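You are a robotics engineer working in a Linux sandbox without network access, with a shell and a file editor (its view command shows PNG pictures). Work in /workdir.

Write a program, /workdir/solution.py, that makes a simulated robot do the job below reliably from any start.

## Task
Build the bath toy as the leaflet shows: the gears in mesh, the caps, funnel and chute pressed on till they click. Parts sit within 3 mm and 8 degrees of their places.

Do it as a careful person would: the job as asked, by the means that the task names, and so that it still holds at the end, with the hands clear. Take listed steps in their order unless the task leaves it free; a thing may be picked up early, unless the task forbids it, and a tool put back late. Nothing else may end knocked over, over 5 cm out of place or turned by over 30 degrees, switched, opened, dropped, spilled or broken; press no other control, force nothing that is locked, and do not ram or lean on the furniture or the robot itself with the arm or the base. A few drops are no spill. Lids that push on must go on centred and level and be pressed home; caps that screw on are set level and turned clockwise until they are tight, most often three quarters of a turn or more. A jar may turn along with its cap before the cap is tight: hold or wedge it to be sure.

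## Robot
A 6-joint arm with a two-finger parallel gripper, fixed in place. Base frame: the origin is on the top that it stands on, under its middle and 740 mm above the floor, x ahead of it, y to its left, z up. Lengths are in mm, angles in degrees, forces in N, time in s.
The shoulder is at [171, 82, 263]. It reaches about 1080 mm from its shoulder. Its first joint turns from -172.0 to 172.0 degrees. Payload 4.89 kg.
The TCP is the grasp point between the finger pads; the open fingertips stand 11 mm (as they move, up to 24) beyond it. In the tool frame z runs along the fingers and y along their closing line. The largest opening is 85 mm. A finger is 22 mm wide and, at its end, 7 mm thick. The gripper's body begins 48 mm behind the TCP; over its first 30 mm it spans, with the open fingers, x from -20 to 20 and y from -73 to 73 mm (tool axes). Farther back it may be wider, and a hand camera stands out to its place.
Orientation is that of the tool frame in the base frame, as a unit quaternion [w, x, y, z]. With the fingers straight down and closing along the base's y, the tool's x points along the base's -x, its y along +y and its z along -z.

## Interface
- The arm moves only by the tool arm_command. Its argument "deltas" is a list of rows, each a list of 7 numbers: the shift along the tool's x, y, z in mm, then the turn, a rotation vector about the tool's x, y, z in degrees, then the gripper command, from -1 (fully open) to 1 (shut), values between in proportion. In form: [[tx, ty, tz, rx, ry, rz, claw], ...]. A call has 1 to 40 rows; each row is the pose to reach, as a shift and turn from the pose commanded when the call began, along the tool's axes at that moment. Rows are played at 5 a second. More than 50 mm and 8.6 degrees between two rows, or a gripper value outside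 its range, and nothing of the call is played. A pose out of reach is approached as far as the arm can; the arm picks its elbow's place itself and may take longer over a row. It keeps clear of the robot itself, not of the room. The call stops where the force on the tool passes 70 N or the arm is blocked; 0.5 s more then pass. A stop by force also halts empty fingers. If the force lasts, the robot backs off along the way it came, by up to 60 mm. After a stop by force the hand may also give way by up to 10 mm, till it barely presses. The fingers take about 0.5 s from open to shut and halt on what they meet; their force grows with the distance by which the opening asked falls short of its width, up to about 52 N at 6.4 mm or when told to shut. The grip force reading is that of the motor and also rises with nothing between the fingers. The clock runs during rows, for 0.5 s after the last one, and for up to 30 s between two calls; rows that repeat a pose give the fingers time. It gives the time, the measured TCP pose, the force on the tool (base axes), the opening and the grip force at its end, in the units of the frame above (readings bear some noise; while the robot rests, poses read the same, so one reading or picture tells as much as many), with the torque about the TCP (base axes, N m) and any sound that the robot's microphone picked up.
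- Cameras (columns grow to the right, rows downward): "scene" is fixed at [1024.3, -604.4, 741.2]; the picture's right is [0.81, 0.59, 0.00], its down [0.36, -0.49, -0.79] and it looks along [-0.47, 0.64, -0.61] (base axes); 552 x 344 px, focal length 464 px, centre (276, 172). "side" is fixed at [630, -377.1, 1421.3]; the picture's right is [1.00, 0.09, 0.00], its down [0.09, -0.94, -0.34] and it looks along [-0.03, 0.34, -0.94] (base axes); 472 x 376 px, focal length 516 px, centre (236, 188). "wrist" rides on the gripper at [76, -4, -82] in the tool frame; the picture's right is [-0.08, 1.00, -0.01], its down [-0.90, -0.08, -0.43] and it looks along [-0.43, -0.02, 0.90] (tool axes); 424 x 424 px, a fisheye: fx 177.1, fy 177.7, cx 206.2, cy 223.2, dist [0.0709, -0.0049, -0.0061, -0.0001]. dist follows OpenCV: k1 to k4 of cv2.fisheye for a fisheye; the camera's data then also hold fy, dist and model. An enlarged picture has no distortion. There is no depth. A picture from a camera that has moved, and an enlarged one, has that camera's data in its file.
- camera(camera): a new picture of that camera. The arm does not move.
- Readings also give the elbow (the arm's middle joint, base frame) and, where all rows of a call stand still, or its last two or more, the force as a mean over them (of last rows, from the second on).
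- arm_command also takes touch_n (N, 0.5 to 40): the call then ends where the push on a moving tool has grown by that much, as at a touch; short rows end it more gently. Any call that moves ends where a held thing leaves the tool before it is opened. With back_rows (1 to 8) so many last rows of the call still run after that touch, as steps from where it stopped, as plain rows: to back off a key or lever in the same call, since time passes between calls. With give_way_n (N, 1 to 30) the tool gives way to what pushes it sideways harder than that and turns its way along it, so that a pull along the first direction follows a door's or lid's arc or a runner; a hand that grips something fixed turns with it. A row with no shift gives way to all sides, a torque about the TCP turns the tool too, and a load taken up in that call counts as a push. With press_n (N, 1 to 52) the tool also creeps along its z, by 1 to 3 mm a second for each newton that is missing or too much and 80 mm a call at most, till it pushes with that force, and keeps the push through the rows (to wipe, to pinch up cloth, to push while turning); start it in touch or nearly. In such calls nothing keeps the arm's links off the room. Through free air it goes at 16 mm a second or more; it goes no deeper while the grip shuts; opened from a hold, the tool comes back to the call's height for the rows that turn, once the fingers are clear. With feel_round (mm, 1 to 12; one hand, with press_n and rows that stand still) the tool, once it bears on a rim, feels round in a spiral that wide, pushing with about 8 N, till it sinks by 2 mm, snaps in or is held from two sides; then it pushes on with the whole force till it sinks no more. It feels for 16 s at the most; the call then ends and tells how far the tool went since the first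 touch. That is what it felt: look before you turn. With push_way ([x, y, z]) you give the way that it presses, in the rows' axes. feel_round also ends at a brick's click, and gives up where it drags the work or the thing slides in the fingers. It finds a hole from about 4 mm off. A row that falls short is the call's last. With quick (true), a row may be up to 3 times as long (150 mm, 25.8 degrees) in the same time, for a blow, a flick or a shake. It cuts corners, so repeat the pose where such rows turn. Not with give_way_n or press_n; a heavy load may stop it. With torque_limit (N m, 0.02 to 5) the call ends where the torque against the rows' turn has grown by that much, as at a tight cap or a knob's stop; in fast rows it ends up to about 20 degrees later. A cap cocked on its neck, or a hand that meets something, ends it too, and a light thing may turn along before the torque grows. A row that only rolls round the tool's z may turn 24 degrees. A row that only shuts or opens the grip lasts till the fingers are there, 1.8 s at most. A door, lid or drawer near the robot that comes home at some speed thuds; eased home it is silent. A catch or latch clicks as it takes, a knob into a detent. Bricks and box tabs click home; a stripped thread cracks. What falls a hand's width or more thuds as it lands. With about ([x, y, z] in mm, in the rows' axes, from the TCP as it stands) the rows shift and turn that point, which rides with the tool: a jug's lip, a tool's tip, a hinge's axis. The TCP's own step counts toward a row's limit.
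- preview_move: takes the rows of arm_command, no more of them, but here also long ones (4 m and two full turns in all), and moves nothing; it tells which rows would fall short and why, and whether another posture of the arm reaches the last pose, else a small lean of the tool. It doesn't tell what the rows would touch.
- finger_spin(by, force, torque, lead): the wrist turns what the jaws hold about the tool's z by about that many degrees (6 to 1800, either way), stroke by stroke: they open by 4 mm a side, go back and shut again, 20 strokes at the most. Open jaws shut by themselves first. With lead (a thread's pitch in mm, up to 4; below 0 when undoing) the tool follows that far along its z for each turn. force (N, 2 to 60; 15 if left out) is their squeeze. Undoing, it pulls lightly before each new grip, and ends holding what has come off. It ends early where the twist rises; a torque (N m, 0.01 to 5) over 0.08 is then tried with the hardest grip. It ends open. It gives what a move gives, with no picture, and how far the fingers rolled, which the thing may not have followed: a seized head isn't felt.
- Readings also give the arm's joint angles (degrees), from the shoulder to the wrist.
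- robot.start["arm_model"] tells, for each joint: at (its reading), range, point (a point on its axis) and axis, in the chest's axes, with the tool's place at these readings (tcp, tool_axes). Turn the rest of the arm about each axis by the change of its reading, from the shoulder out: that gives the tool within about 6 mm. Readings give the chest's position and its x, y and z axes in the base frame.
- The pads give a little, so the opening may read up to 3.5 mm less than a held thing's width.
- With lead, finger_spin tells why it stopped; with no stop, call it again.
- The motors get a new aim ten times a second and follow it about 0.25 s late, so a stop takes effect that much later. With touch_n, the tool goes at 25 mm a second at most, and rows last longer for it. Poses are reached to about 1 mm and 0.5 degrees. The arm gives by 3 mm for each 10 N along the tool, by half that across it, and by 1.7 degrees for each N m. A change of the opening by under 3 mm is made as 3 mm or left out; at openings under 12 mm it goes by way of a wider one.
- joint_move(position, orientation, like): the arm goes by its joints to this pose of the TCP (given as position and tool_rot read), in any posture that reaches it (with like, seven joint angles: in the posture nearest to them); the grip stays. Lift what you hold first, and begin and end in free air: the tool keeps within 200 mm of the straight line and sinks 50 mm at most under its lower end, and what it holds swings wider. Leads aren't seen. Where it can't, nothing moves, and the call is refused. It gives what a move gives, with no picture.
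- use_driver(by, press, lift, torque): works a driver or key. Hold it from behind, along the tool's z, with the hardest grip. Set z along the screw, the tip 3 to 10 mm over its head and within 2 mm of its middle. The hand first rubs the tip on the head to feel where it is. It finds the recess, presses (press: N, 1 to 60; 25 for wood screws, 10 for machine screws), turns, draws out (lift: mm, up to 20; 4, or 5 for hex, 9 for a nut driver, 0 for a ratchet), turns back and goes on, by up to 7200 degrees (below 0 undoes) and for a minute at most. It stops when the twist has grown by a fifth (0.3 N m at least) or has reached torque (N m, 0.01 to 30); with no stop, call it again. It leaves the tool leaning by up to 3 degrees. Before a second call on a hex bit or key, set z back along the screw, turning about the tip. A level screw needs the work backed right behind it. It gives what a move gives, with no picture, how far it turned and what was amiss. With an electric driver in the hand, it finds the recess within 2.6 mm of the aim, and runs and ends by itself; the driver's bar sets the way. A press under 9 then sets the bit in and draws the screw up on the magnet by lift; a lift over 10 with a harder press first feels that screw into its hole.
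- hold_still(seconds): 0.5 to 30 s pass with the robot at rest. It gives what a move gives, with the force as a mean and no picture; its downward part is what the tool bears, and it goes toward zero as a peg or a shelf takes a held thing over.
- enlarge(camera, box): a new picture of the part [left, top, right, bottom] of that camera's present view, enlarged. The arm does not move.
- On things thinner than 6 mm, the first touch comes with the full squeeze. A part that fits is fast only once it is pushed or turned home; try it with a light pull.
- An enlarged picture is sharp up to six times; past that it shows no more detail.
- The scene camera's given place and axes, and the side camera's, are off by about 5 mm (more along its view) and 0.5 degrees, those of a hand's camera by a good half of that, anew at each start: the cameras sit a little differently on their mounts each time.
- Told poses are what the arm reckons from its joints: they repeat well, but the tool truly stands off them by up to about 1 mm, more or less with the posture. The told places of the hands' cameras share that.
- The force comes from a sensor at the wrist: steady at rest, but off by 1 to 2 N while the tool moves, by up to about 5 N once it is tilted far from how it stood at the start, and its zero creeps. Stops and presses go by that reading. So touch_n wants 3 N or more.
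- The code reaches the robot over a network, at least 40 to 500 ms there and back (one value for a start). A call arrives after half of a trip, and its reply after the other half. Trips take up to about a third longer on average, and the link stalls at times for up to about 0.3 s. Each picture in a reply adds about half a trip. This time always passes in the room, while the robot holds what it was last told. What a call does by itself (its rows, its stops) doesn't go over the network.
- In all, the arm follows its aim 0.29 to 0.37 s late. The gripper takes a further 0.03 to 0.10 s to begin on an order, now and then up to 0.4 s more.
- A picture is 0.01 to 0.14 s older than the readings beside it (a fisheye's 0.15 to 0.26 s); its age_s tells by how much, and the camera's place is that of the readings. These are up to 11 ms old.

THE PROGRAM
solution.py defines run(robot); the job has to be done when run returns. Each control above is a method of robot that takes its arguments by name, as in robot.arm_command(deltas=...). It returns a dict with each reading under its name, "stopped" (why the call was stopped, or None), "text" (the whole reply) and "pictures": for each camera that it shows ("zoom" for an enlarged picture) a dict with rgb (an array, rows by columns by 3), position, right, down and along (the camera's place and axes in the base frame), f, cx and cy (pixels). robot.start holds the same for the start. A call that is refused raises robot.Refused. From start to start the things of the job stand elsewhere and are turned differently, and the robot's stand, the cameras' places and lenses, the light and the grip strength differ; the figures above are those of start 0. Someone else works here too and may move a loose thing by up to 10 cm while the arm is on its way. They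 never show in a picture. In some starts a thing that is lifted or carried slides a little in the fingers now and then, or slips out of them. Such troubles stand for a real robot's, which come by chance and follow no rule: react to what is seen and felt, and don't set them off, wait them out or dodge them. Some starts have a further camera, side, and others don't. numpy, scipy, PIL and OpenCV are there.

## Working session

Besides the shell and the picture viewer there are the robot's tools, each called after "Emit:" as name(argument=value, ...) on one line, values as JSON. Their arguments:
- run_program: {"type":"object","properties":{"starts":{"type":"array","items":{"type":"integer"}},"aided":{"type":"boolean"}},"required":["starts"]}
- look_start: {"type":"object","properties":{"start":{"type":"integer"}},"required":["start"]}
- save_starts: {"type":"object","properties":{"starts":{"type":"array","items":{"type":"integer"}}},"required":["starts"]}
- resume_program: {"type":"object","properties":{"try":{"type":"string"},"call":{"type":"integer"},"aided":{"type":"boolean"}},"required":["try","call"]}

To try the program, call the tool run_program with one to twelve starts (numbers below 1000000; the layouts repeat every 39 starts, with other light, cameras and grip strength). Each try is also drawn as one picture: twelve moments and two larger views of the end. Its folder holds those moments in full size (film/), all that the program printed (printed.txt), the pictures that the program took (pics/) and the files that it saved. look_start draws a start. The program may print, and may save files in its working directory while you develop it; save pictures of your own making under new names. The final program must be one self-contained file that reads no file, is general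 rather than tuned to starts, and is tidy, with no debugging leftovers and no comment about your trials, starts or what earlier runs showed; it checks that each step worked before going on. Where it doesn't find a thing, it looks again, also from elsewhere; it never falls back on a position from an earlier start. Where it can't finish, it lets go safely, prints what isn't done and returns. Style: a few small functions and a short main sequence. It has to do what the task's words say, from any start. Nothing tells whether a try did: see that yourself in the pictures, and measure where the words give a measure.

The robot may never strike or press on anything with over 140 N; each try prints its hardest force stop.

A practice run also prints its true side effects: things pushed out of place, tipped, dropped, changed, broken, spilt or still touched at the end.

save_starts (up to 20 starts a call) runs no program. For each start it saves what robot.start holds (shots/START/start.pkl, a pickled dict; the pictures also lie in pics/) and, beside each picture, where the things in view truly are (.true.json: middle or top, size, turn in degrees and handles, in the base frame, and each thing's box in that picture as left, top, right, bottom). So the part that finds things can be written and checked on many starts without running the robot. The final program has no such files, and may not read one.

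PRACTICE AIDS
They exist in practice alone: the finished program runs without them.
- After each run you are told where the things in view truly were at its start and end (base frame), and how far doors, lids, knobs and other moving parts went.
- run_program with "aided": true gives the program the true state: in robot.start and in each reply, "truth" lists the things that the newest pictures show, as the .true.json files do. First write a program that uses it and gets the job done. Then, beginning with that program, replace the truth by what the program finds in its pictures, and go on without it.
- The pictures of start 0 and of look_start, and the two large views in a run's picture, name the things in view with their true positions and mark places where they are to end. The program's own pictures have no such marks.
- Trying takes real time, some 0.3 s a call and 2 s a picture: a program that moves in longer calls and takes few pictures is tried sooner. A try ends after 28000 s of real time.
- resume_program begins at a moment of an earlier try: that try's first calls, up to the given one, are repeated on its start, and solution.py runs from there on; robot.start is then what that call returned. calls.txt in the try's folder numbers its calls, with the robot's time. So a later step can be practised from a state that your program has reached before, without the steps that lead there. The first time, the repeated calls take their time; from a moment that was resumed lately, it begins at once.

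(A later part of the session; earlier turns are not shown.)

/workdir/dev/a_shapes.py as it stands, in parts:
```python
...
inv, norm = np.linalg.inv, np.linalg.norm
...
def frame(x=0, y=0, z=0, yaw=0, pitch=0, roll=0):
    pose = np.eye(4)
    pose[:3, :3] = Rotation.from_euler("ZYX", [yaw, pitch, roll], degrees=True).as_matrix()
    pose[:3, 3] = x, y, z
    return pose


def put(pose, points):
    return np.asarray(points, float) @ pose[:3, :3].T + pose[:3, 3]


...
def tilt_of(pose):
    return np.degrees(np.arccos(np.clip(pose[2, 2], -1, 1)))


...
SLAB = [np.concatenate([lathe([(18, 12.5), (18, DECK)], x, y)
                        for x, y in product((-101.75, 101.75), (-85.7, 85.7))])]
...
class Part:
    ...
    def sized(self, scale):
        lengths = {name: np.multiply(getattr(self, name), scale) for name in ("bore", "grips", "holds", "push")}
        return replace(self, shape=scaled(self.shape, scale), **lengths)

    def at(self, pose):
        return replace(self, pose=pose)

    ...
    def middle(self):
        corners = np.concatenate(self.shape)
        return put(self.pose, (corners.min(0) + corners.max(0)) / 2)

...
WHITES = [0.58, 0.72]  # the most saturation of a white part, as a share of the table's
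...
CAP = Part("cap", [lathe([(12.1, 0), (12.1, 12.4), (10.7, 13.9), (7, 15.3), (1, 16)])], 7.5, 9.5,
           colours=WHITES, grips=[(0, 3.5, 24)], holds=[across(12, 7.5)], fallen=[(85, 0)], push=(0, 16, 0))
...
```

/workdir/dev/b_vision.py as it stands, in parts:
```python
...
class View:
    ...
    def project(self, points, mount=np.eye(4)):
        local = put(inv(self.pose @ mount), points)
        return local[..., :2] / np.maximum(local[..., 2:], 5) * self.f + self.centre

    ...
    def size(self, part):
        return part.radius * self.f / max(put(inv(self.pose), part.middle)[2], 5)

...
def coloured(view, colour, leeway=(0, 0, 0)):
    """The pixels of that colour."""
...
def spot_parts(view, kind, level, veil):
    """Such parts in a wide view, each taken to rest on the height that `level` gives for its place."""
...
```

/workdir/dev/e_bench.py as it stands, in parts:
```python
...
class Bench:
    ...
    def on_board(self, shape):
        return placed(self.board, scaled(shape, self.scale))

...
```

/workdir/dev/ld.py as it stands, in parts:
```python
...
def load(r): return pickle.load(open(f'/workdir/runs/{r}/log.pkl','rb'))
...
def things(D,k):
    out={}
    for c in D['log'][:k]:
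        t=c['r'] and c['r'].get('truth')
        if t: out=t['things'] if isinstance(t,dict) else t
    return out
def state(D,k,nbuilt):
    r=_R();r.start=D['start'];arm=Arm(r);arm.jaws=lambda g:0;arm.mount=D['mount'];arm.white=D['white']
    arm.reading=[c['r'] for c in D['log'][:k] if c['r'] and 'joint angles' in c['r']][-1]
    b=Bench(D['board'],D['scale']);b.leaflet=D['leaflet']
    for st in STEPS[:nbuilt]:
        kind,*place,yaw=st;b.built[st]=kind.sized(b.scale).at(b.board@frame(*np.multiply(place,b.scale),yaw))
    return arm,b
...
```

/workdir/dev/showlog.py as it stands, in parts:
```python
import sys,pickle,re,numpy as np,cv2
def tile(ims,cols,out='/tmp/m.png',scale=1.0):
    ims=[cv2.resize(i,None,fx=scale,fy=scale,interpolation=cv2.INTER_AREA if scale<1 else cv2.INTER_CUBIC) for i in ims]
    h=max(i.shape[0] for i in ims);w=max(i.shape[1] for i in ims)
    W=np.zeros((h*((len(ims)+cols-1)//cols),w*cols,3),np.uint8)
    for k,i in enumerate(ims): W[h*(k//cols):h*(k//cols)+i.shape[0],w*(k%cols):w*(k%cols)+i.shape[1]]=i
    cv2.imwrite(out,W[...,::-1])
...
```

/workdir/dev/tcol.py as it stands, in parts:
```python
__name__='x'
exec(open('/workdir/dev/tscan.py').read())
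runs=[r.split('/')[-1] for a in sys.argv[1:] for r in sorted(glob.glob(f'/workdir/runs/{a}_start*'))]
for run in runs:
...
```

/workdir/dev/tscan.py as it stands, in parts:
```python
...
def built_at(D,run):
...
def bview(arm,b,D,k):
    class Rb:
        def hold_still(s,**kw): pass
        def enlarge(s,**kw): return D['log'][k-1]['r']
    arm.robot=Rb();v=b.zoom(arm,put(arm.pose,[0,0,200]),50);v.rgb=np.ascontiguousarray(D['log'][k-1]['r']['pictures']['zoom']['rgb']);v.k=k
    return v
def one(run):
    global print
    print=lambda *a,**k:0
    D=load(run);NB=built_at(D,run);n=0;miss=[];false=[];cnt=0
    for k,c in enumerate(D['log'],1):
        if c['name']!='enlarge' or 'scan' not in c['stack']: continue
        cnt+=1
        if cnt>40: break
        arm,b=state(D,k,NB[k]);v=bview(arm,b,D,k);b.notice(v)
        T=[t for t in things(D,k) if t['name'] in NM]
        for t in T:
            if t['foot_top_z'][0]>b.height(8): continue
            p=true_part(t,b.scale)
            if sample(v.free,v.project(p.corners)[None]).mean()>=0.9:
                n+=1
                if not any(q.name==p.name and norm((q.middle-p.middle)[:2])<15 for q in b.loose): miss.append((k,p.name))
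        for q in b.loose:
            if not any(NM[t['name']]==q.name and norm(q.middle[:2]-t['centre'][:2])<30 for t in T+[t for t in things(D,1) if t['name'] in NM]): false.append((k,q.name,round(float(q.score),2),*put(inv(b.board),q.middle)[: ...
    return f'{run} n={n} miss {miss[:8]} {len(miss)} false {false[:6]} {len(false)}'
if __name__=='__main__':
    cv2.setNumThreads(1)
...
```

Emit:
run_program(starts=[136,141,142,143,145,146,148,149,150,151,152,153], aided=true)

```text
start 136: the program ran to its end; ended at 693 s after 472 calls; force stops 0; side effects: none; picture: runs/035_start136/film.png
truly, at the start (base frame, mm): paddle wheel middle [311.0, 705.0, 16.0], turned -104.0 degrees; large gear middle [368.0, 211.0, 16.0], turned 49.0 degrees; small gear middle [482.0, 89.0, 16.0], turned -162.0 degrees; hub cap middle [375.0, 355.0, 6.0], turned 68.0 degrees; hub cap middle [206.0, 492.0, 6.0], turned -54.0 degrees; hub cap middle [163.0, 388.0, 6.0], turned -49.0 degrees; toy funnel middle [278.0, 827.0, 14.0], turned -171.0 degrees; water chute middle [177.0, 623.0, 13.0], turned 110.0 degrees
truly, at the end (base frame, mm): paddle wheel middle [348.0, 548.0, 34.0], turned -95.0 degrees; large gear middle [326.0, 498.0, 34.0], turned 85.0 degrees; small gear middle [365.0, 454.0, 34.0], turned -125.0 degrees; hub cap middle [326.0, 498.0, 61.0], turned 84.0 degrees; hub cap middle [349.0, 547.0, 61.0], turned -62.0 degrees; hub cap middle [365.0, 454.0, 61.0], turned -63.0 degrees; toy funnel middle [421.0, 562.0, 32.0], turned -96.0 degrees; water chute middle [280.0, 557.0, 31.0], turned -96.0 degrees; leaflet middle [631.0, 541.0, 126.0], turned -112.0 degrees
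Trying again: the large gear has moved
The bath toy is built. cpu 19

start 141: the program ran to its end; ended at 626 s after 490 calls; force stops 0; side effects: none; picture: runs/035_start141/film.png
truly, at the start (base frame, mm): paddle wheel middle [275.0, -793.0, 13.0], turned 107.0 degrees; large gear middle [368.0, -706.0, 13.0], turned -71.0 degrees; small gear middle [296.0, -340.0, 13.0], turned 109.0 degrees; hub cap middle [273.0, -700.0, 4.0], turned 138.0 degrees; hub cap middle [413.0, -510.0, 4.0], turned 114.0 degrees; hub cap middle [93.0, -488.0, 4.0], turned 17.0 degrees; toy funnel middle [193.0, -894.0, 11.0], turned -88.0 degrees; water chute middle [455.0, -375.0, 10.0], turned -132.0 degrees
truly, at the end (base frame, mm): paddle wheel middle [281.0, -588.0, 29.0], turned 93.0 degrees; large gear middle [295.0, -541.0, 29.0], turned -64.0 degrees; small gear middle [253.0, -507.0, 29.0], turned 94.0 degrees; hub cap middle [254.0, -507.0, 53.0], turned 145.0 degrees; hub cap middle [281.0, -588.0, 53.0], turned 101.0 degrees; hub cap middle [294.0, -541.0, 53.0], turned 34.0 degrees; toy funnel middle [219.0, -611.0, 27.0], turned 93.0 degrees; water chute middle [344.0, -587.0, 27.0], turned 94.0 degrees; leaflet middle [-57.0, -487.0, 136.0], turned 95.0 degrees
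Trying again: the cap has moved
The bath toy is built. cpu 17

start 142: the program ran to its end; ended at 659 s after 515 calls; force stops 0; side effects: none; picture: runs/035_start142/film.png
truly, at the start (base frame, mm): paddle wheel middle [888.0, -119.0, 10.0], turned 27.0 degrees; large gear middle [633.0, 29.0, 10.0], turned 86.0 degrees; small gear middle [344.0, 73.0, 10.0], turned 123.0 degrees; hub cap middle [887.0, -210.0, 1.0], turned -179.0 degrees; hub cap middle [474.0, 40.0, 1.0], turned -81.0 degrees; hub cap middle [522.0, -6.0, 1.0], turned 44.0 degrees; toy funnel middle [282.0, -255.0, 8.0], turned -107.0 degrees; water chute middle [789.0, -122.0, 7.0], turned -67.0 degrees
truly, at the end (base frame, mm): paddle wheel middle [605.0, -142.0, 28.0], turned 1.0 degrees; large gear middle [554.0, -126.0, 28.0], turned 69.0 degrees; small gear middle [515.0, -169.0, 28.0], turned 91.0 degrees; hub cap middle [553.0, -126.0, 54.0], turned -168.0 degrees; hub cap middle [604.0, -142.0, 54.0], turned -97.0 degrees; hub cap middle [515.0, -169.0, 54.0], turned 29.0 degrees; toy funnel middle [627.0, -211.0, 26.0], turned -180.0 degrees; water chute middle [606.0, -74.0, 25.0], turned -179.0 degrees; leaflet middle [654.0, -468.0, 124.0], turned 175.0 degrees
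Trying again: the paddle wheel could not be lifted
Trying again: stopped in row 6: the held thing left the tool; the commanded pose is now the measured one
The bath toy is built. cpu 16

start 143: the program ran to its end; ended at 794 s after 587 calls; force stops 0; side effects: none; picture: runs/035_start143/film.png
truly, at the start (base frame, mm): paddle wheel middle [685.0, -342.0, 15.0], turned -88.0 degrees; large gear middle [909.0, -30.0, 15.0], turned -104.0 degrees; small gear middle [368.0, -117.0, 15.0], turned 6.0 degrees; hub cap middle [710.0, 72.0, 7.0], turned 10.0 degrees; hub cap middle [936.0, -204.0, 7.0], turned -32.0 degrees; hub cap middle [1012.0, -187.0, 7.0], turned 168.0 degrees; toy funnel middle [340.0, 205.0, 13.0], turned 10.0 degrees; water chute middle [439.0, 69.0, 13.0], turned -56.0 degrees
truly, at the end (base frame, mm): paddle wheel middle [586.0, -48.0, 32.0], turned -92.0 degrees; large gear middle [618.0, -87.0, 32.0], turned -100.0 degrees; small gear middle [669.0, -73.0, 32.0], turned 29.0 degrees; hub cap middle [617.0, -87.0, 57.0], turned -7.0 degrees; hub cap middle [669.0, -73.0, 57.0], turned -26.0 degrees; hub cap middle [586.0, -49.0, 57.0], turned 177.0 degrees; toy funnel middle [603.0, 16.0, 31.0], turned -32.0 degrees; water chute middle [550.0, -101.0, 30.0], turned -33.0 degrees; leaflet middle [809.0, 223.0, 139.0], turned -32.0 degrees
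Trying again: the paddle wheel is not on its seat
Trying again: the funnel could not be lifted
The bath toy is built. cpu 17

start 145: the program ran to its end; ended at 625 s after 441 calls; force stops 0; side effects: none; picture: runs/035_start145/film.png
truly, at the start (base frame, mm): paddle wheel middle [156.0, -391.0, 17.0], turned 115.0 degrees; large gear middle [662.0, -76.0, 17.0], turned 26.0 degrees; small gear middle [335.0, -260.0, 17.0], turned -57.0 degrees; hub cap middle [651.0, -329.0, 7.0], turned -12.0 degrees; hub cap middle [177.0, -285.0, 7.0], turned 151.0 degrees; hub cap middle [189.0, -50.0, 7.0], turned 150.0 degrees; toy funnel middle [768.0, -460.0, 15.0], turned -110.0 degrees; water chute middle [668.0, -265.0, 14.0], turned 176.0 degrees
truly, at the end (base frame, mm): paddle wheel middle [531.0, -258.0, 36.0], turned 161.0 degrees; large gear middle [477.0, -241.0, 36.0], turned -3.0 degrees; small gear middle [437.0, -287.0, 36.0], turned -73.0 degrees; hub cap middle [531.0, -259.0, 64.0], turned -12.0 degrees; hub cap middle [477.0, -241.0, 64.0], turned 179.0 degrees; hub cap middle [437.0, -286.0, 64.0], turned 123.0 degrees; toy funnel middle [555.0, -331.0, 34.0], turned -180.0 degrees; water chute middle [533.0, -186.0, 33.0], turned -180.0 degrees; leaflet middle [430.0, -572.0, 134.0], turned -180.0 degrees
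The bath toy is built. cpu 16

start 146: the program ran to its end; ended at 802 s after 575 calls; force stops 0; side effects: none; picture: runs/035_start146/film.png
truly, at the start (base frame, mm): paddle wheel middle [482.0, -546.0, 10.0], turned 73.0 degrees; large gear middle [24.0, -425.0, 10.0], turned 12.0 degrees; small gear middle [232.0, -231.0, 10.0], turned -13.0 degrees; hub cap middle [121.0, -475.0, 1.0], turned -39.0 degrees; hub cap middle [473.0, -362.0, 1.0], turned 112.0 degrees; hub cap middle [239.0, -306.0, 1.0], turned -11.0 degrees; toy funnel middle [647.0, -483.0, 8.0], turned 49.0 degrees; water chute middle [583.0, -281.0, 7.0], turned -87.0 degrees; leaflet middle [228.0, -702.0, 117.0], turned 152.0 degrees
truly, at the end (base frame, mm): paddle wheel middle [388.0, -483.0, 27.0], turned 51.0 degrees; large gear middle [355.0, -444.0, 27.0], turned 37.0 degrees; small gear middle [303.0, -459.0, 27.0], turned -31.0 degrees; hub cap middle [355.0, -443.0, 52.0], turned -25.0 degrees; hub cap middle [388.0, -482.0, 52.0], turned 102.0 degrees; hub cap middle [302.0, -459.0, 52.0], turned -22.0 degrees; toy funnel middle [371.0, -549.0, 25.0], turned 148.0 degrees; water chute middle [424.0, -428.0, 24.0], turned 148.0 degrees; leaflet middle [228.0, -702.0, 117.0], turned 152.0 degrees
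Trying again: the cap has moved
Trying again: the cap could not be lifted
The bath toy is built. cpu 19

start 148: the program ran to its end; ended at 654 s after 463 calls; force stops 0; side effects: none; picture: runs/035_start148/film.png
truly, at the start (base frame, mm): paddle wheel middle [617.0, -349.0, 10.0], turned -39.0 degrees; large gear middle [720.0, -131.0, 10.0], turned -71.0 degrees; small gear middle [427.0, -410.0, 10.0], turned 168.0 degrees; hub cap middle [628.0, -176.0, 2.0], turned -107.0 degrees; hub cap middle [405.0, -8.0, 2.0], turned 81.0 degrees; hub cap middle [289.0, -23.0, 2.0], turned 74.0 degrees; toy funnel middle [767.0, -392.0, 8.0], turned -136.0 degrees; water chute middle [296.0, -330.0, 7.0], turned -52.0 degrees; leaflet middle [520.0, -566.0, 136.0], turned 175.0 degrees
truly, at the end (base frame, mm): paddle wheel middle [525.0, -236.0, 28.0], turned -67.0 degrees; large gear middle [478.0, -215.0, 28.0], turned -96.0 degrees; small gear middle [436.0, -253.0, 28.0], turned 155.0 degrees; hub cap middle [478.0, -215.0, 54.0], turned -116.0 degrees; hub cap middle [436.0, -253.0, 54.0], turned 50.0 degrees; hub cap middle [525.0, -237.0, 54.0], turned 56.0 degrees; toy funnel middle [539.0, -305.0, 26.0], turned 174.0 degrees; water chute middle [534.0, -171.0, 25.0], turned 174.0 degrees; leaflet middle [520.0, -566.0, 136.0], turned 175.0 degrees
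The bath toy is built. cpu 20

start 149: the program ran to its end; ended at 1851 s after 1345 calls; force stops 0; side effects: none; picture: runs/035_start149/film.png
truly, at the start (base frame, mm): paddle wheel middle [415.0, -869.0, 14.0], turned -42.0 degrees; large gear middle [143.0, -401.0, 14.0], turned 9.0 degrees; small gear middle [251.0, -771.0, 14.0], turned -99.0 degrees; hub cap middle [543.0, -489.0, 5.0], turned 32.0 degrees; hub cap middle [369.0, -67.0, 5.0], turned 135.0 degrees; hub cap middle [263.0, -311.0, 5.0], turned -106.0 degrees; toy funnel middle [504.0, -317.0, 12.0], turned -6.0 degrees; water chute middle [178.0, -498.0, 11.0], turned -10.0 degrees; leaflet middle [-2.0, -527.0, 121.0], turned 105.0 degrees
truly, at the end (base frame, mm): paddle wheel middle [334.0, -501.0, 33.0], turned -38.0 degrees; large gear middle [344.0, -448.0, 33.0], turned 30.0 degrees; small gear middle [296.0, -414.0, 33.0], turned -82.0 degrees; hub cap middle [502.0, -752.0, 9.0], turned 2.0 degrees; hub cap middle [296.0, -413.0, 60.0], turned 90.0 degrees; hub cap middle [344.0, -447.0, 60.0], turned -109.0 degrees; toy funnel middle [504.0, -317.0, 12.0], turned -6.0 degrees; water chute middle [178.0, -498.0, 11.0], turned -10.0 degrees; leaflet middle [-2.0, -527.0, 121.0], turned 105.0 degrees
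ying again: stopped in row 7: the held thing left the tool; the commanded pose is now the measured one
Trying again: no cap is to be found
Trying again: no cap is to be found
Trying again: no cap is to be found
Trying again: no cap is to be found
Trying again: no cap is to be found
Trying again: no cap is to be found
Trying again: no cap is to be found
Trying again: no cap is to be found
Not done: cap, chute, funnel (the cap could not be fitted). cpu 92

start 150: the program ran to its end; ended at 643 s after 476 calls; force stops 0; side effects: none; picture: runs/035_start150/film.png
truly, at the start (base frame, mm): paddle wheel middle [330.0, -331.0, 15.0], turned -85.0 degrees; large gear middle [302.0, -130.0, 15.0], turned 136.0 degrees; small gear middle [389.0, -804.0, 15.0], turned -103.0 degrees; hub cap middle [193.0, -368.0, 6.0], turned 17.0 degrees; hub cap middle [457.0, -851.0, 6.0], turned -71.0 degrees; hub cap middle [381.0, -670.0, 6.0], turned -97.0 degrees; toy funnel middle [430.0, -214.0, 13.0], turned 3.0 degrees; water chute middle [514.0, -420.0, 12.0], turned 60.0 degrees
truly, at the end (base frame, mm): paddle wheel middle [351.0, -476.0, 31.0], turned -83.0 degrees; large gear middle [341.0, -524.0, 31.0], turned 100.0 degrees; small gear middle [385.0, -554.0, 31.0], turned -82.0 degrees; hub cap middle [351.0, -476.0, 55.0], turned 22.0 degrees; hub cap middle [342.0, -524.0, 55.0], turned -79.0 degrees; hub cap middle [385.0, -554.0, 55.0], turned -95.0 degrees; toy funnel middle [410.0, -448.0, 30.0], turned -83.0 degrees; water chute middle [288.0, -482.0, 29.0], turned -82.0 degrees; leaflet middle [703.0, -518.0, 134.0], turned -81.0 degrees
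The bath toy is built. cpu 19

start 151: the program ran to its end; ended at 928 s after 518 calls; force stops 0; side effects: none; picture: runs/035_start151/film.png
truly, at the start (base frame, mm): paddle wheel middle [305.0, -458.0, 17.0], turned 65.0 degrees; large gear middle [460.0, -465.0, 17.0], turned -92.0 degrees; small gear middle [699.0, -482.0, 17.0], turned 150.0 degrees; hub cap middle [257.0, -64.0, 7.0], turned 176.0 degrees; hub cap middle [929.0, -184.0, 7.0], turned -139.0 degrees; hub cap middle [836.0, -305.0, 7.0], turned 134.0 degrees; toy funnel middle [304.0, -285.0, 15.0], turned -12.0 degrees; water chute middle [173.0, -267.0, 14.0], turned 15.0 degrees; leaflet middle [525.0, -30.0, 126.0], turned -22.0 degrees
truly, at the end (base frame, mm): paddle wheel middle [474.0, -299.0, 36.0], turned 73.0 degrees; large gear middle [522.0, -327.0, 36.0], turned -80.0 degrees; small gear middle [571.0, -292.0, 36.0], turned 169.0 degrees; hub cap middle [473.0, -299.0, 63.0], turned 167.0 degrees; hub cap middle [570.0, -292.0, 63.0], turned -158.0 degrees; hub cap middle [522.0, -327.0, 63.0], turned 119.0 degrees; toy funnel middle [466.0, -224.0, 34.0], turned -12.0 degrees; water chute middle [456.0, -369.0, 33.0], turned -12.0 degrees; leaflet middle [525.0, -30.0, 126.0], turned -22.0 degrees
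Trying again: the small gear has moved
The bath toy is built. cpu 24

start 152: the program ran to its end; ended at 659 s after 466 calls; force stops 0; side effects: none; picture: runs/035_start152/film.png
truly, at the start (base frame, mm): paddle wheel middle [18.0, 423.0, 11.0], turned 144.0 degrees; large gear middle [260.0, 625.0, 11.0], turned -64.0 degrees; small gear middle [115.0, 880.0, 11.0], turned -83.0 degrees; hub cap middle [293.0, 298.0, 1.0], turned 135.0 degrees; hub cap middle [72.0, 797.0, 1.0], turned 142.0 degrees; hub cap middle [12.0, 838.0, 1.0], turned -79.0 degrees; toy funnel middle [320.0, 458.0, 9.0], turned -82.0 degrees; water chute middle [122.0, 463.0, 8.0], turned 6.0 degrees
truly, at the end (base frame, mm): paddle wheel middle [117.0, 559.0, 29.0], turned 149.0 degrees; large gear middle [121.0, 612.0, 29.0], turned -53.0 degrees; small gear middle [71.0, 640.0, 29.0], turned -76.0 degrees; hub cap middle [121.0, 612.0, 56.0], turned 170.0 degrees; hub cap middle [70.0, 640.0, 56.0], turned 140.0 degrees; hub cap middle [117.0, 558.0, 56.0], turned -86.0 degrees; toy funnel middle [54.0, 521.0, 27.0], turned 103.0 degrees; water chute middle [185.0, 571.0, 26.0], turned 103.0 degrees; leaflet middle [-192.0, 503.0, 131.0], turned 106.0 degrees
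Trying again: the large gear has moved
The bath toy is built. cpu 22

start 153: the program ran to its end; ended at 719 s after 471 calls; force stops 0; side effects: none; picture: runs/035_start153/film.png
truly, at the start (base frame, mm): paddle wheel middle [813.0, -383.0, 18.0], turned -116.0 degrees; large gear middle [53.0, -363.0, 18.0], turned 63.0 degrees; small gear middle [161.0, -412.0, 18.0], turned 13.0 degrees; hub cap middle [651.0, -339.0, 8.0], turned 90.0 degrees; hub cap middle [235.0, -234.0, 8.0], turned -22.0 degrees; hub cap middle [184.0, -284.0, 8.0], turned -63.0 degrees; toy funnel middle [622.0, -221.0, 16.0], turned 32.0 degrees; water chute middle [647.0, -411.0, 15.0], turned -12.0 degrees; leaflet middle [404.0, -552.0, 131.0], turned 167.0 degrees
truly, at the end (base frame, mm): paddle wheel middle [468.0, -339.0, 37.0], turned -143.0 degrees; large gear middle [417.0, -314.0, 37.0], turned 106.0 degrees; small gear middle [370.0, -353.0, 37.0], turned 51.0 degrees; hub cap middle [416.0, -314.0, 65.0], turned 84.0 degrees; hub cap middle [467.0, -339.0, 65.0], turned -17.0 degrees; hub cap middle [369.0, -353.0, 65.0], turned -51.0 degrees; toy funnel middle [480.0, -415.0, 35.0], turned 172.0 degrees; water chute middle [480.0, -267.0, 34.0], turned 172.0 degrees; leaflet middle [404.0, -552.0, 131.0], turned 167.0 degrees
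The bath toy is built. cpu 16
```

```bash
cd /workdir && grep -n -E 'Trying|STEP|found|upright|any|loose|left the tool|thud' runs/035_start149/trace.txt | cut -c1-260 | sed -n 1,90p; cat dev/hist.py; python3 dev/hist.py 035:149 cap | head -30
```

```text
29:    loose [('chute', 0.95, 177.0, -499.0), ('large gear', 0.9, 144.0, -400.0), ('cap', 0.86, 266.0, -309.0)]
32:    loose [('chute', 0.95, 177.0, -499.0), ('paddle wheel', 0.95, 415.0, -868.0), ('large gear', 0.9, 144.0, -400.0), ('small gear', 0.88, 252.0, -770.0), ('cap', 0.86, 266.0, -309.0)]
35:    loose [('chute', 0.95, 177.0, -499.0), ('paddle wheel', 0.91, 414.0, -869.0), ('large gear', 0.9, 144.0, -400.0), ('small gear', 0.88, 252.0, -770.0), ('cap', 0.86, 266.0, -309.0)]
38:    loose [('chute', 0.95, 177.0, -499.0), ('funnel', 0.93, 503.0, -316.0), ('paddle wheel', 0.91, 414.0, -869.0), ('large gear', 0.9, 144.0, -400.0), ('small gear', 0.88, 252.0, -770.0), ('cap', 0.86, 266.0, -309.0), ('cap', 0.8, 545.0, -489.0)]
41:    loose [('cap', 0.96, 370.0, -66.0), ('chute', 0.95, 177.0, -499.0), ('funnel', 0.92, 504.0, -316.0), ('paddle wheel', 0.91, 414.0, -869.0), ('large gear', 0.9, 144.0, -400.0), ('small gear', 0.88, 252.0, -770.0), ('cap', 0.86, 266.0, -309.0), ('cap', 0.
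44:    loose [('chute', 0.95, 177.0, -499.0), ('funnel', 0.92, 504.0, -316.0), ('paddle wheel', 0.91, 414.0, -869.0), ('large gear', 0.9, 144.0, -400.0), ('small gear', 0.88, 252.0, -770.0), ('cap', 0.82, 266.0, -313.0), ('cap', 0.8, 545.0, -489.0), ('cap', 0.
45:STEP large gear
48:    loose [('chute', 0.95, 177.0, -500.0), ('large gear', 0.93, 143.0, -401.0), ('funnel', 0.92, 504.0, -316.0), ('paddle wheel', 0.91, 414.0, -869.0), ('small gear', 0.88, 252.0, -770.0), ('cap', 0.82, 266.0, -313.0), ('cap', 0.8, 545.0, -489.0), ('cap', 0
53:    upright 0.95 [ 143.7 -400.7   -4.3] 0.82 [ 143.6 -400.7   -4.1]
54:  found large gear [ 143.6 -400.7   13.6] tilt 0 score 0.82
84:STEP small gear
87:    loose [('chute', 0.95, 177.0, -500.0), ('small gear', 0.93, 251.0, -770.0), ('funnel', 0.92, 504.0, -316.0), ('paddle wheel', 0.91, 414.0, -869.0), ('cap', 0.82, 266.0, -313.0), ('cap', 0.8, 545.0, -489.0), ('cap', 0.73, 371.0, -66.0)]
92:    upright 0.93 [ 251.1 -769.9   -3.3] 0.84 [ 251.  -770.1   -4.4]
93:  found small gear [ 251.  -770.1   13.3] tilt 0 score 0.84
124:STEP paddle wheel
127:    loose [('chute', 0.95, 177.0, -500.0), ('funnel', 0.92, 504.0, -316.0), ('paddle wheel', 0.91, 414.0, -868.0), ('cap', 0.82, 266.0, -313.0), ('cap', 0.8, 545.0, -489.0), ('cap', 0.73, 371.0, -66.0)]
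132:    upright 0.99 [ 414.7 -868.8   -4.9] 0.98 [ 414.6 -868.9   -4.5]
133:  found paddle wheel [ 414.6 -868.9   13.2] tilt 0 score 0.98
155:    loose [('chute', 0.95, 177.0, -500.0), ('paddle wheel', 0.93, 288.0, -739.0), ('funnel', 0.92, 504.0, -316.0), ('cap', 0.82, 266.0, -313.0), ('cap', 0.8, 545.0, -489.0), ('cap', 0.73, 371.0, -66.0)]
160:    upright 0.99 [ 288.3 -739.    -5.3] 0.98 [ 288.3 -739.2   -4.7]
161:  found paddle wheel [ 288.3 -739.2   13. ] tilt 0 score 0.98
193:STEP cap
196:    loose [('chute', 0.95, 177.0, -500.0), ('cap', 0.93, 264.0, -311.0), ('funnel', 0.92, 504.0, -316.0), ('cap', 0.8, 545.0, -489.0), ('cap', 0.73, 371.0, -66.0)]
201:    upright 0.83 [ 263.2 -310.5   -2.6] 0.86 [ 263.  -310.5   -3.8]
202:  found cap [ 263.  -310.5    4.5] tilt 0 score 0.86
236:STEP cap
239:    loose [('chute', 0.95, 177.0, -500.0), ('funnel', 0.92, 504.0, -316.0), ('cap', 0.91, 544.0, -490.0), ('cap', 0.73, 371.0, -66.0)]
244:    upright 0.83 [ 543.1 -488.5   -3.4] 0.89 [ 543.  -488.5   -4.7]
245:  found cap [ 543.  -488.5    3.6] tilt 0 score 0.89
252:Trying again: the cap has moved
258:    loose [('chute', 0.95, 177.0, -500.0), ('funnel', 0.92, 504.0, -316.0), ('cap', 0.89, 544.0, -404.0), ('cap', 0.73, 371.0, -66.0)]
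261:    loose [('chute', 0.96, 176.0, -499.0), ('funnel', 0.94, 505.0, -315.0), ('cap', 0.73, 553.0, -402.0), ('cap', 0.73, 371.0, -66.0)]
262:STEP cap
271:    loose [('chute', 0.96, 176.0, -499.0), ('funnel', 0.93, 502.0, -316.0), ('cap', 0.91, 543.0, -404.0), ('cap', 0.73, 371.0, -66.0)]
276:    upright 0.82 [ 542.6 -403.6   -3.9] 0.88 [ 542.3 -403.7   -4.8]
277:  found cap [ 542.3 -403.7    3.5] tilt 0 score 0.88
290:    #325 t482.3 play<follow<bring n16  p[440.8, -425.8, 119.3] f[0.1, 0.2, -0.1] g0.0 stopped in row 7: the held thing left the tool; the commanded pose is  {'heard': 'thud'}
291:Trying again: stopped in row 7: the held thing left the tool; the commanded pose is now the measured one
297:    loose [('chute', 0.96, 176.0, -499.0), ('funnel', 0.93, 504.0, -316.0), ('cap', 0.73, 371.0, -66.0)]
300:    loose [('chute', 0.95, 176.0, -499.0), ('funnel', 0.94, 504.0, -315.0), ('cap', 0.73, 371.0, -66.0)]
301:STEP cap
310:    loose [('chute', 0.95, 176.0, -499.0), ('funnel', 0.94, 504.0, -315.0), ('cap', 0.9, 370.0, -68.0)]
315:    upright 0.81 [369.  -67.5  -2.9] 0.92 [368.8 -67.2  -4.5]
316:  found cap [368.8 -67.2   3.9] tilt 0 score 0.92
350:STEP cap
353:    loose [('chute', 0.96, 176.0, -499.0), ('funnel', 0.94, 504.0, -315.0)]
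356:    loose [('chute', 0.96, 176.0, -499.0), ('funnel', 0.94, 504.0, -315.0)]
359:    loose [('chute', 0.96, 176.0, -499.0), ('funnel', 0.94, 504.0, -315.0)]
362:    loose [('chute', 0.96, 176.0, -499.0), ('funnel', 0.93, 503.0, -316.0)]
365:    loose [('chute', 0.96, 176.0, -499.0), ('funnel', 0.92, 504.0, -317.0)]
368:    loose [('chute', 0.96, 176.0, -499.0), ('funnel', 0.92, 504.0, -317.0)]
372:    loose [('chute', 0.96, 176.0, -499.0), ('funnel', 0.92, 504.0, -317.0)]
375:    loose [('chute', 0.96, 176.0, -499.0), ('funnel', 0.92, 504.0, -317.0)]
378:    loose [('chute', 0.96, 176.0, -499.0), ('funnel', 0.92, 504.0, -317.0)]
381:    loose [('chute', 0.96, 176.0, -499.0), ('funnel', 0.94, 504.0, -316.0)]
384:    loose [('chute', 0.96, 176.0, -499.0), ('funnel', 0.94, 504.0, -316.0)]
387:    loose [('chute', 0.96, 176.0, -499.0), ('funnel', 0.94, 504.0, -316.0)]
390:    loose [('chute', 0.96, 176.0, -499.0), ('funnel', 0.94, 504.0, -316.0)]
393:    loose [('chute', 0.96, 176.0, -499.0), ('funnel', 0.94, 504.0, -316.0)]
396:    loose [('chute', 0.96, 176.0, -499.0), ('funnel', 0.89, 504.0, -316.0)]
399:    loose [('chute', 0.95, 176.0, -499.0), ('funnel', 0.89, 504.0, -316.0)]
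402:    loose [('chute', 0.95, 176.0, -499.0), ('funnel', 0.89, 504.0, -316.0)]
405:    loose [('chute', 0.95, 176.0, -499.0), ('funnel', 0.89, 504.0, -316.0)]
408:    loose [('chute', 0.95, 176.0, -499.0), ('funnel', 0.89, 504.0, -316.0)]
411:    loose [('chute', 0.95, 176.0, -499.0), ('funnel', 0.89, 504.0, -316.0)]
414:    loose [('chute', 0.96, 177.0, -498.0), ('funnel', 0.89, 504.0, -316.0)]
417:    loose [('chute', 0.95, 177.0, -500.0), ('funnel', 0.89, 504.0, -316.0)]
420:    loose [('chute', 0.95, 177.0, -500.0), ('funnel', 0.89, 504.0, -316.0)]
424:    loose [('chute', 0.95, 177.0, -500.0), ('funnel', 0.89, 504.0, -316.0)]
425:Trying again: no cap is to be found
432:    loose [('chute', 0.95, 177.0, -500.0), ('funnel', 0.89, 504.0, -316.0)]
435:    loose [('chute', 0.95, 176.0, -500.0), ('funnel', 0.94, 503.0, -315.0)]
436:STEP cap
445:    loose [('chute', 0.94, 176.0, -498.0), ('funnel', 0.94, 503.0, -315.0)]
448:    loose [('chute', 0.94, 176.0, -498.0), ('funnel', 0.94, 503.0, -315.0)]
451:    loose [('chute', 0.94, 176.0, -498.0), ('funnel', 0.94, 503.0, -315.0)]
454:    loose [('chute', 0.94, 176.0, -498.0), ('funnel', 0.93, 503.0, -316.0)]
457:    loose [('chute', 0.94, 176.0, -498.0), ('funnel', 0.87, 504.0, -315.0)]
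460:    loose [('chute', 0.94, 176.0, -498.0), ('funnel', 0.87, 504.0, -315.0)]
464:    loose [('chute', 0.94, 176.0, -498.0), ('funnel', 0.87, 504.0, -315.0)]
467:    loose [('chute', 0.94, 176.0, -498.0), ('funnel', 0.87, 504.0, -315.0), ('cap', 0.4, 504.0, -757.0)]
470:    loose [('chute', 0.94, 176.0, -498.0), ('funnel', 0.87, 504.0, -315.0)]
473:    loose [('chute', 0.94, 176.0, -498.0), ('funnel', 0.87, 504.0, -315.0)]
476:    loose [('chute', 0.94, 176.0, -498.0), ('funnel', 0.94, 503.0, -317.0)]
479:    loose [('chute', 0.94, 176.0, -498.0), ('funnel', 0.94, 503.0, -317.0)]
482:    loose [('chute', 0.94, 176.0, -498.0), ('funnel', 0.94, 503.0, -317.0)]
485:    loose [('chute', 0.94, 176.0, -498.0), ('funnel', 0.94, 503.0, -317.0)]
488:    loose [('chute', 0.94, 176.0, -498.0), ('funnel', 0.94, 503.0, -317.0)]
491:    loose [('chute', 0.94, 176.0, -498.0), ('funnel', 0.89, 504.0, -317.0)]
494:    loose [('chute', 0.94, 175.0, -498.0), ('funnel', 0.89, 504.0, -317.0)]
import sys,pickle,numpy as np
D=pickle.load(open(f'/workdir/runs/{sys.argv[1].replace(":","_start")}/log.pkl','rb'))
name=sys.argv[2];last={}
for k,c in enumerate(D['log']):
    r=c['r']
    if not r or not r.get('truth'): continue
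    t=r['truth'];t=t['things'] if isinstance(t,dict) else t
    for th in t:
        if name in th['name']:
            key=(tuple(np.round(th['centre'],0)),round(th['tilt']/3),round(th['yaw']/3))
            if key not in last:
                last[key]=1;print(k+1,'<'.join(c['stack'][:4]),th['name'],th['centre'],th['foot_top_z'],th['yaw'],th['tilt'])
1 play<line<rise<find_board hub cap [543.0, -489.0, 5.0] [-4.0, 13.0] 32.0 0
1 play<line<rise<find_board hub cap [369.0, -67.0, 5.0] [-4.0, 13.0] 135.0 0
1 play<line<rise<find_board hub cap [263.0, -311.0, 5.0] [-4.0, 13.0] -106.0 0
241 play<line<take<fetch hub cap [263.0, -311.0, 6.0] [-3.0, 14.0] -106.0 0
242 play<line<take<fetch hub cap [263.0, -312.0, 99.0] [90.0, 107.0] -106.0 0
244 play<follow<bring<mount hub cap [345.0, -447.0, 98.0] [90.0, 107.0] -108.0 0
245 play<line<bring<mount hub cap [344.0, -447.0, 79.0] [70.0, 87.0] -109.0 0
248 play<line<settle<bring hub cap [345.0, -448.0, 72.0] [64.0, 81.0] -109.0 0
249 play<line<settle<bring hub cap [345.0, -447.0, 73.0] [65.0, 82.0] -109.0 0
251 play<line<settle<bring hub cap [344.0, -448.0, 73.0] [65.0, 82.0] -109.0 0
252 play<line<lower<slip_on hub cap [344.0, -448.0, 61.0] [53.0, 69.0] -109.0 0
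254 play<press<mount<fetch hub cap [344.0, -447.0, 60.0] [51.0, 68.0] -109.0 0
278 play<line<take<fetch hub cap [542.0, -429.0, 5.0] [-4.0, 13.0] 31.0 0
279 zoom<take<fetch<add_part hub cap [542.0, -404.0, 5.0] [-4.0, 13.0] 29.0 0
322 play<line<take<fetch hub cap [542.0, -404.0, 6.0] [-3.0, 14.0] 29.0 0
323 play<line<take<fetch hub cap [542.0, -404.0, 100.0] [91.0, 108.0] 29.0 0
325 play<follow<bring<mount hub cap [573.0, -692.0, 20.0] [3.0, 36.0] -43.0 105
326 play<jaws<release<recover hub cap [502.0, -752.0, 9.0] [-8.0, 26.0] 2.0 84
366 play<jaws<take<fetch hub cap [369.0, -68.0, 5.0] [-4.0, 13.0] 135.0 0
368 play<line<take<fetch hub cap [369.0, -68.0, 6.0] [-3.0, 14.0] 135.0 0
369 play<line<take<fetch hub cap [368.0, -68.0, 99.0] [91.0, 107.0] 135.0 0
371 play<follow<bring<mount hub cap [317.0, -381.0, 99.0] [90.0, 107.0] 92.0 1
372 play<follow<bring<mount hub cap [296.0, -413.0, 98.0] [90.0, 107.0] 88.0 0
373 play<line<bring<mount hub cap [296.0, -413.0, 80.0] [72.0, 89.0] 88.0 1
376 play<line<settle<bring hub cap [296.0, -413.0, 73.0] [65.0, 82.0] 89.0 1
377 play<line<lower<slip_on hub cap [296.0, -413.0, 61.0] [53.0, 69.0] 89.0 0
378 play<press<mount<fetch hub cap [296.0, -414.0, 61.0] [52.0, 69.0] 89.0 0
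380 play<press<mount<fetch hub cap [296.0, -413.0, 60.0] [51.0, 68.0] 89.0 0
```

View /workdir/runs/035_start149/film.png

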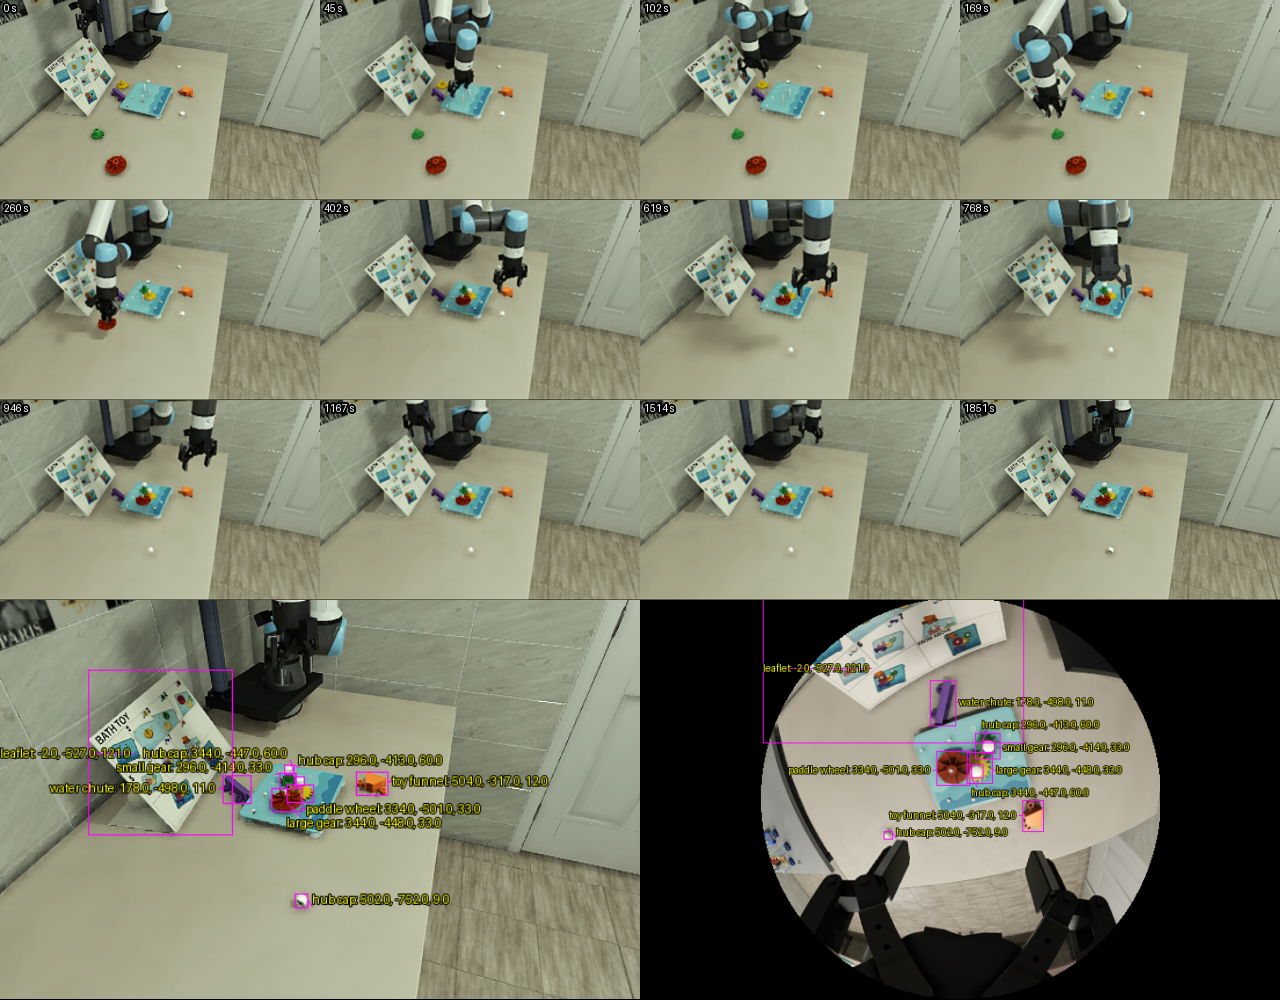

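```bash
cd /workdir && cat > dev/tcap.py <<'E'
import sys
src=open('/workdir/dev/tscan.py').read().split("def one(")[0];exec(src)
run=sys.argv[1].replace(':','_start');D=load(run);NB=built_at(D,run);P=np.array(eval(sys.argv[2]),float);k0=int(sys.argv[3]);ims=[];masks=[]
print=lambda *a,**k:0
for k,c in enumerate(D['log'],1):
    if c['name']!='enlarge' or 'scan' not in c['stack'] or k<k0: continue
    arm,b=state(D,k,NB[k]);v=bview(arm,b,D,k);u=v.project(P).round().astype(int)
    if not(20<u[0]<v.rgb.shape[1]-20 and 20<u[1]<v.rgb.shape[0]-20) or not v.free[u[1],u[0]]: continue
    f=[round(float(p.score),2) for p in spot_parts(v,CAP.sized(b.scale),b.level,b.on_board(SLAB)) if norm(p.middle-P)<30]
    table = np.median(np.append(v.saturation[v.free & (abs(v.saturation - 0.21) < 0.15)], 0.2))
    builtins.print(k,v.rgb.shape,u,f,round(table,3),round(v.size(CAP.at(frame(*P))),1))
    cr=lambda im:cv2.resize(np.pad(im,((30,30),(30,30),(0,0)))[u[1]:u[1]+60,u[0]:u[0]+60],(180,180),interpolation=0)
    m=np.dstack([coloured(v,w)*255 for w in WHITES+WHITES[:1]]).astype(np.uint8)
    s=np.dstack([np.clip(v.saturation*1000,0,255)]*3).astype(np.uint8)
    ims.append(np.vstack([cr(v.rgb),cr(s),cr(m)]))
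    if len(ims)==9: break
cv2.imwrite('/tmp/m.png',np.hstack(ims)[...,::-1]);builtins.print(D['white'])
E
python3 dev/tcap.py 035:149 '502,-752,9' 326
```

```text
400 (424, 424, 3) [169 195] [0.06, 0.2, 0.27, 0.32] 0.095 15.4
421 (424, 424, 3) [116 144] [0.14, 0.23, 0.35, 0.38] 0.096 16.1
457 (424, 424, 3) [327 280] [0.11, 0.34] 0.12 14.6
518 (424, 424, 3) [169 195] [0.04, 0.16, 0.26, 0.31] 0.096 15.4
539 (424, 424, 3) [117 143] [0.16, 0.25, 0.36, 0.4] 0.096 16.0
543 (424, 424, 3) [205 204] [0.04, 0.19, 0.26, 0.31] 0.095 22.1
579 (424, 424, 3) [326 280] [0.11, 0.35] 0.121 14.8
640 (424, 424, 3) [170 196] [0.07, 0.18, 0.3, 0.35] 0.096 15.4
661 (424, 424, 3) [116 145] [0.22, 0.3, 0.39, 0.43] 0.096 16.1
[0.99 1.05 0.96]
```

View /tmp/m.png

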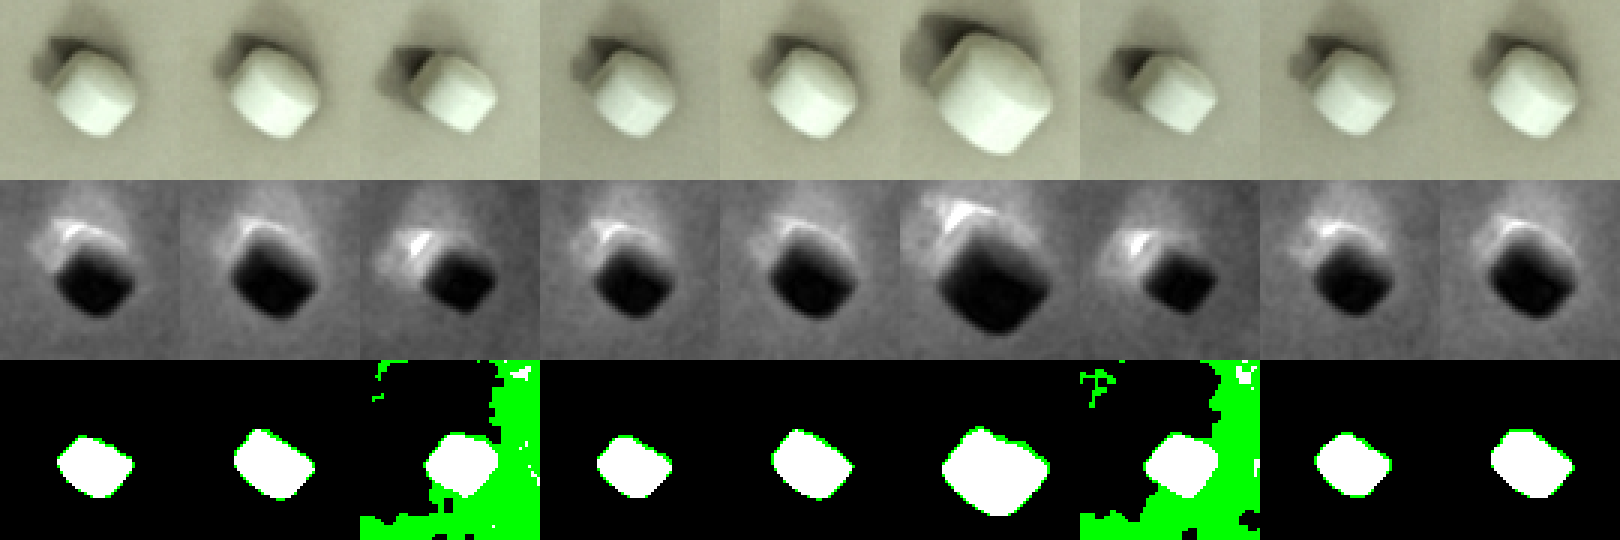

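```bash
cd /workdir && cat > dev/tweak.py <<'E'
import sys
src=open('/workdir/dev/tscan.py').read().split("def one(")[0];exec(src)
def one(run):
    global print
    print=lambda *a,**k:0
    D=load(run)
    if 'board' not in D: return run
    NB=built_at(D,run);false=[];cnt=0
    for k,c in enumerate(D['log'],1):
        if c['name']!='enlarge' or 'scan' not in c['stack']: continue
        cnt+=1
        if cnt>45: break
        arm,b=state(D,k,NB[k]);v=bview(arm,b,D,k)
        T=[t for t in things(D,k)+things(D,1) if t['name']=='hub cap']
        got=[]
        for q in sorted(spot_parts(v,CAP.sized(b.scale),b.level,b.on_board(SLAB)),key=lambda q:-q.score):
            if q.score>0.1 and np.all(abs(put(inv(b.board), q.middle)[:2] - [0, 40]) < [680, 410]) and not any(norm(q.middle[:2]-t['centre'][:2])<30 for t in T) and not any(norm(q.middle-g.middle)<20 for g in got):
                got.append(q);false.append((k,round(float(q.score),2),round(tilt_of(q.pose)),*put(inv(b.board),q.middle)[:2].round().astype(int).tolist()))
    return f'{run} {len(false)} {false[:5]}'
if __name__=='__main__':
    cv2.setNumThreads(1)
    runs=[r.split('/')[-1] for a in sys.argv[1:] for r in sorted(glob.glob(f'/workdir/runs/{a}_start*'))]
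    for l in mp.Pool(4).imap(one,runs):
        if not l.endswith('[]'): builtins.print(l)
E
OMP_NUM_THREADS=1 python3 dev/tweak.py 027 028 032 035
```

```text
027_start25 2 [(46, 0.33, 85, 83, -93), (321, 0.18, 0, 14, -94)]
027_start26 1 [(47, 0.59, 0, -44, -106)]
027_start27
027_start29 1 [(46, 0.1, 85, 160, 207)]
028_start10 1 [(353, 0.13, 85, -5, -92)]
028_start12 1 [(47, 0.17, 0, -15, -86)]
028_start15 1 [(71, 0.1, 0, 9, -89)]
028_start2 4 [(475, 0.66, 0, -108, -82), (487, 0.49, 0, -22, -105), (519, 0.79, 0, -110, -79), (691, 0.62, 0, -109, -79)]
028_start32 3 [(456, 0.7, 0, -132, -46), (456, 0.62, 0, -118, -29), (456, 0.12, 85, -110, 10)]
028_start36 1 [(344, 0.32, 85, 174, 125)]
032_start40 2 [(433, 0.13, 85, 265, -83), (499, 0.25, 0, 44, -84)]
032_start44 1 [(405, 0.2, 85, 109, 3)]
035_start136 1 [(46, 0.74, 0, -136, -57)]
035_start142 2 [(46, 0.19, 0, 89, -94), (457, 0.13, 85, 89, 227)]
035_start143 1 [(47, 0.17, 85, -21, -83)]
035_start150 1 [(47, 0.13, 85, 17, 259)]
035_start152 1 [(198, 0.19, 0, -126, -36)]
```

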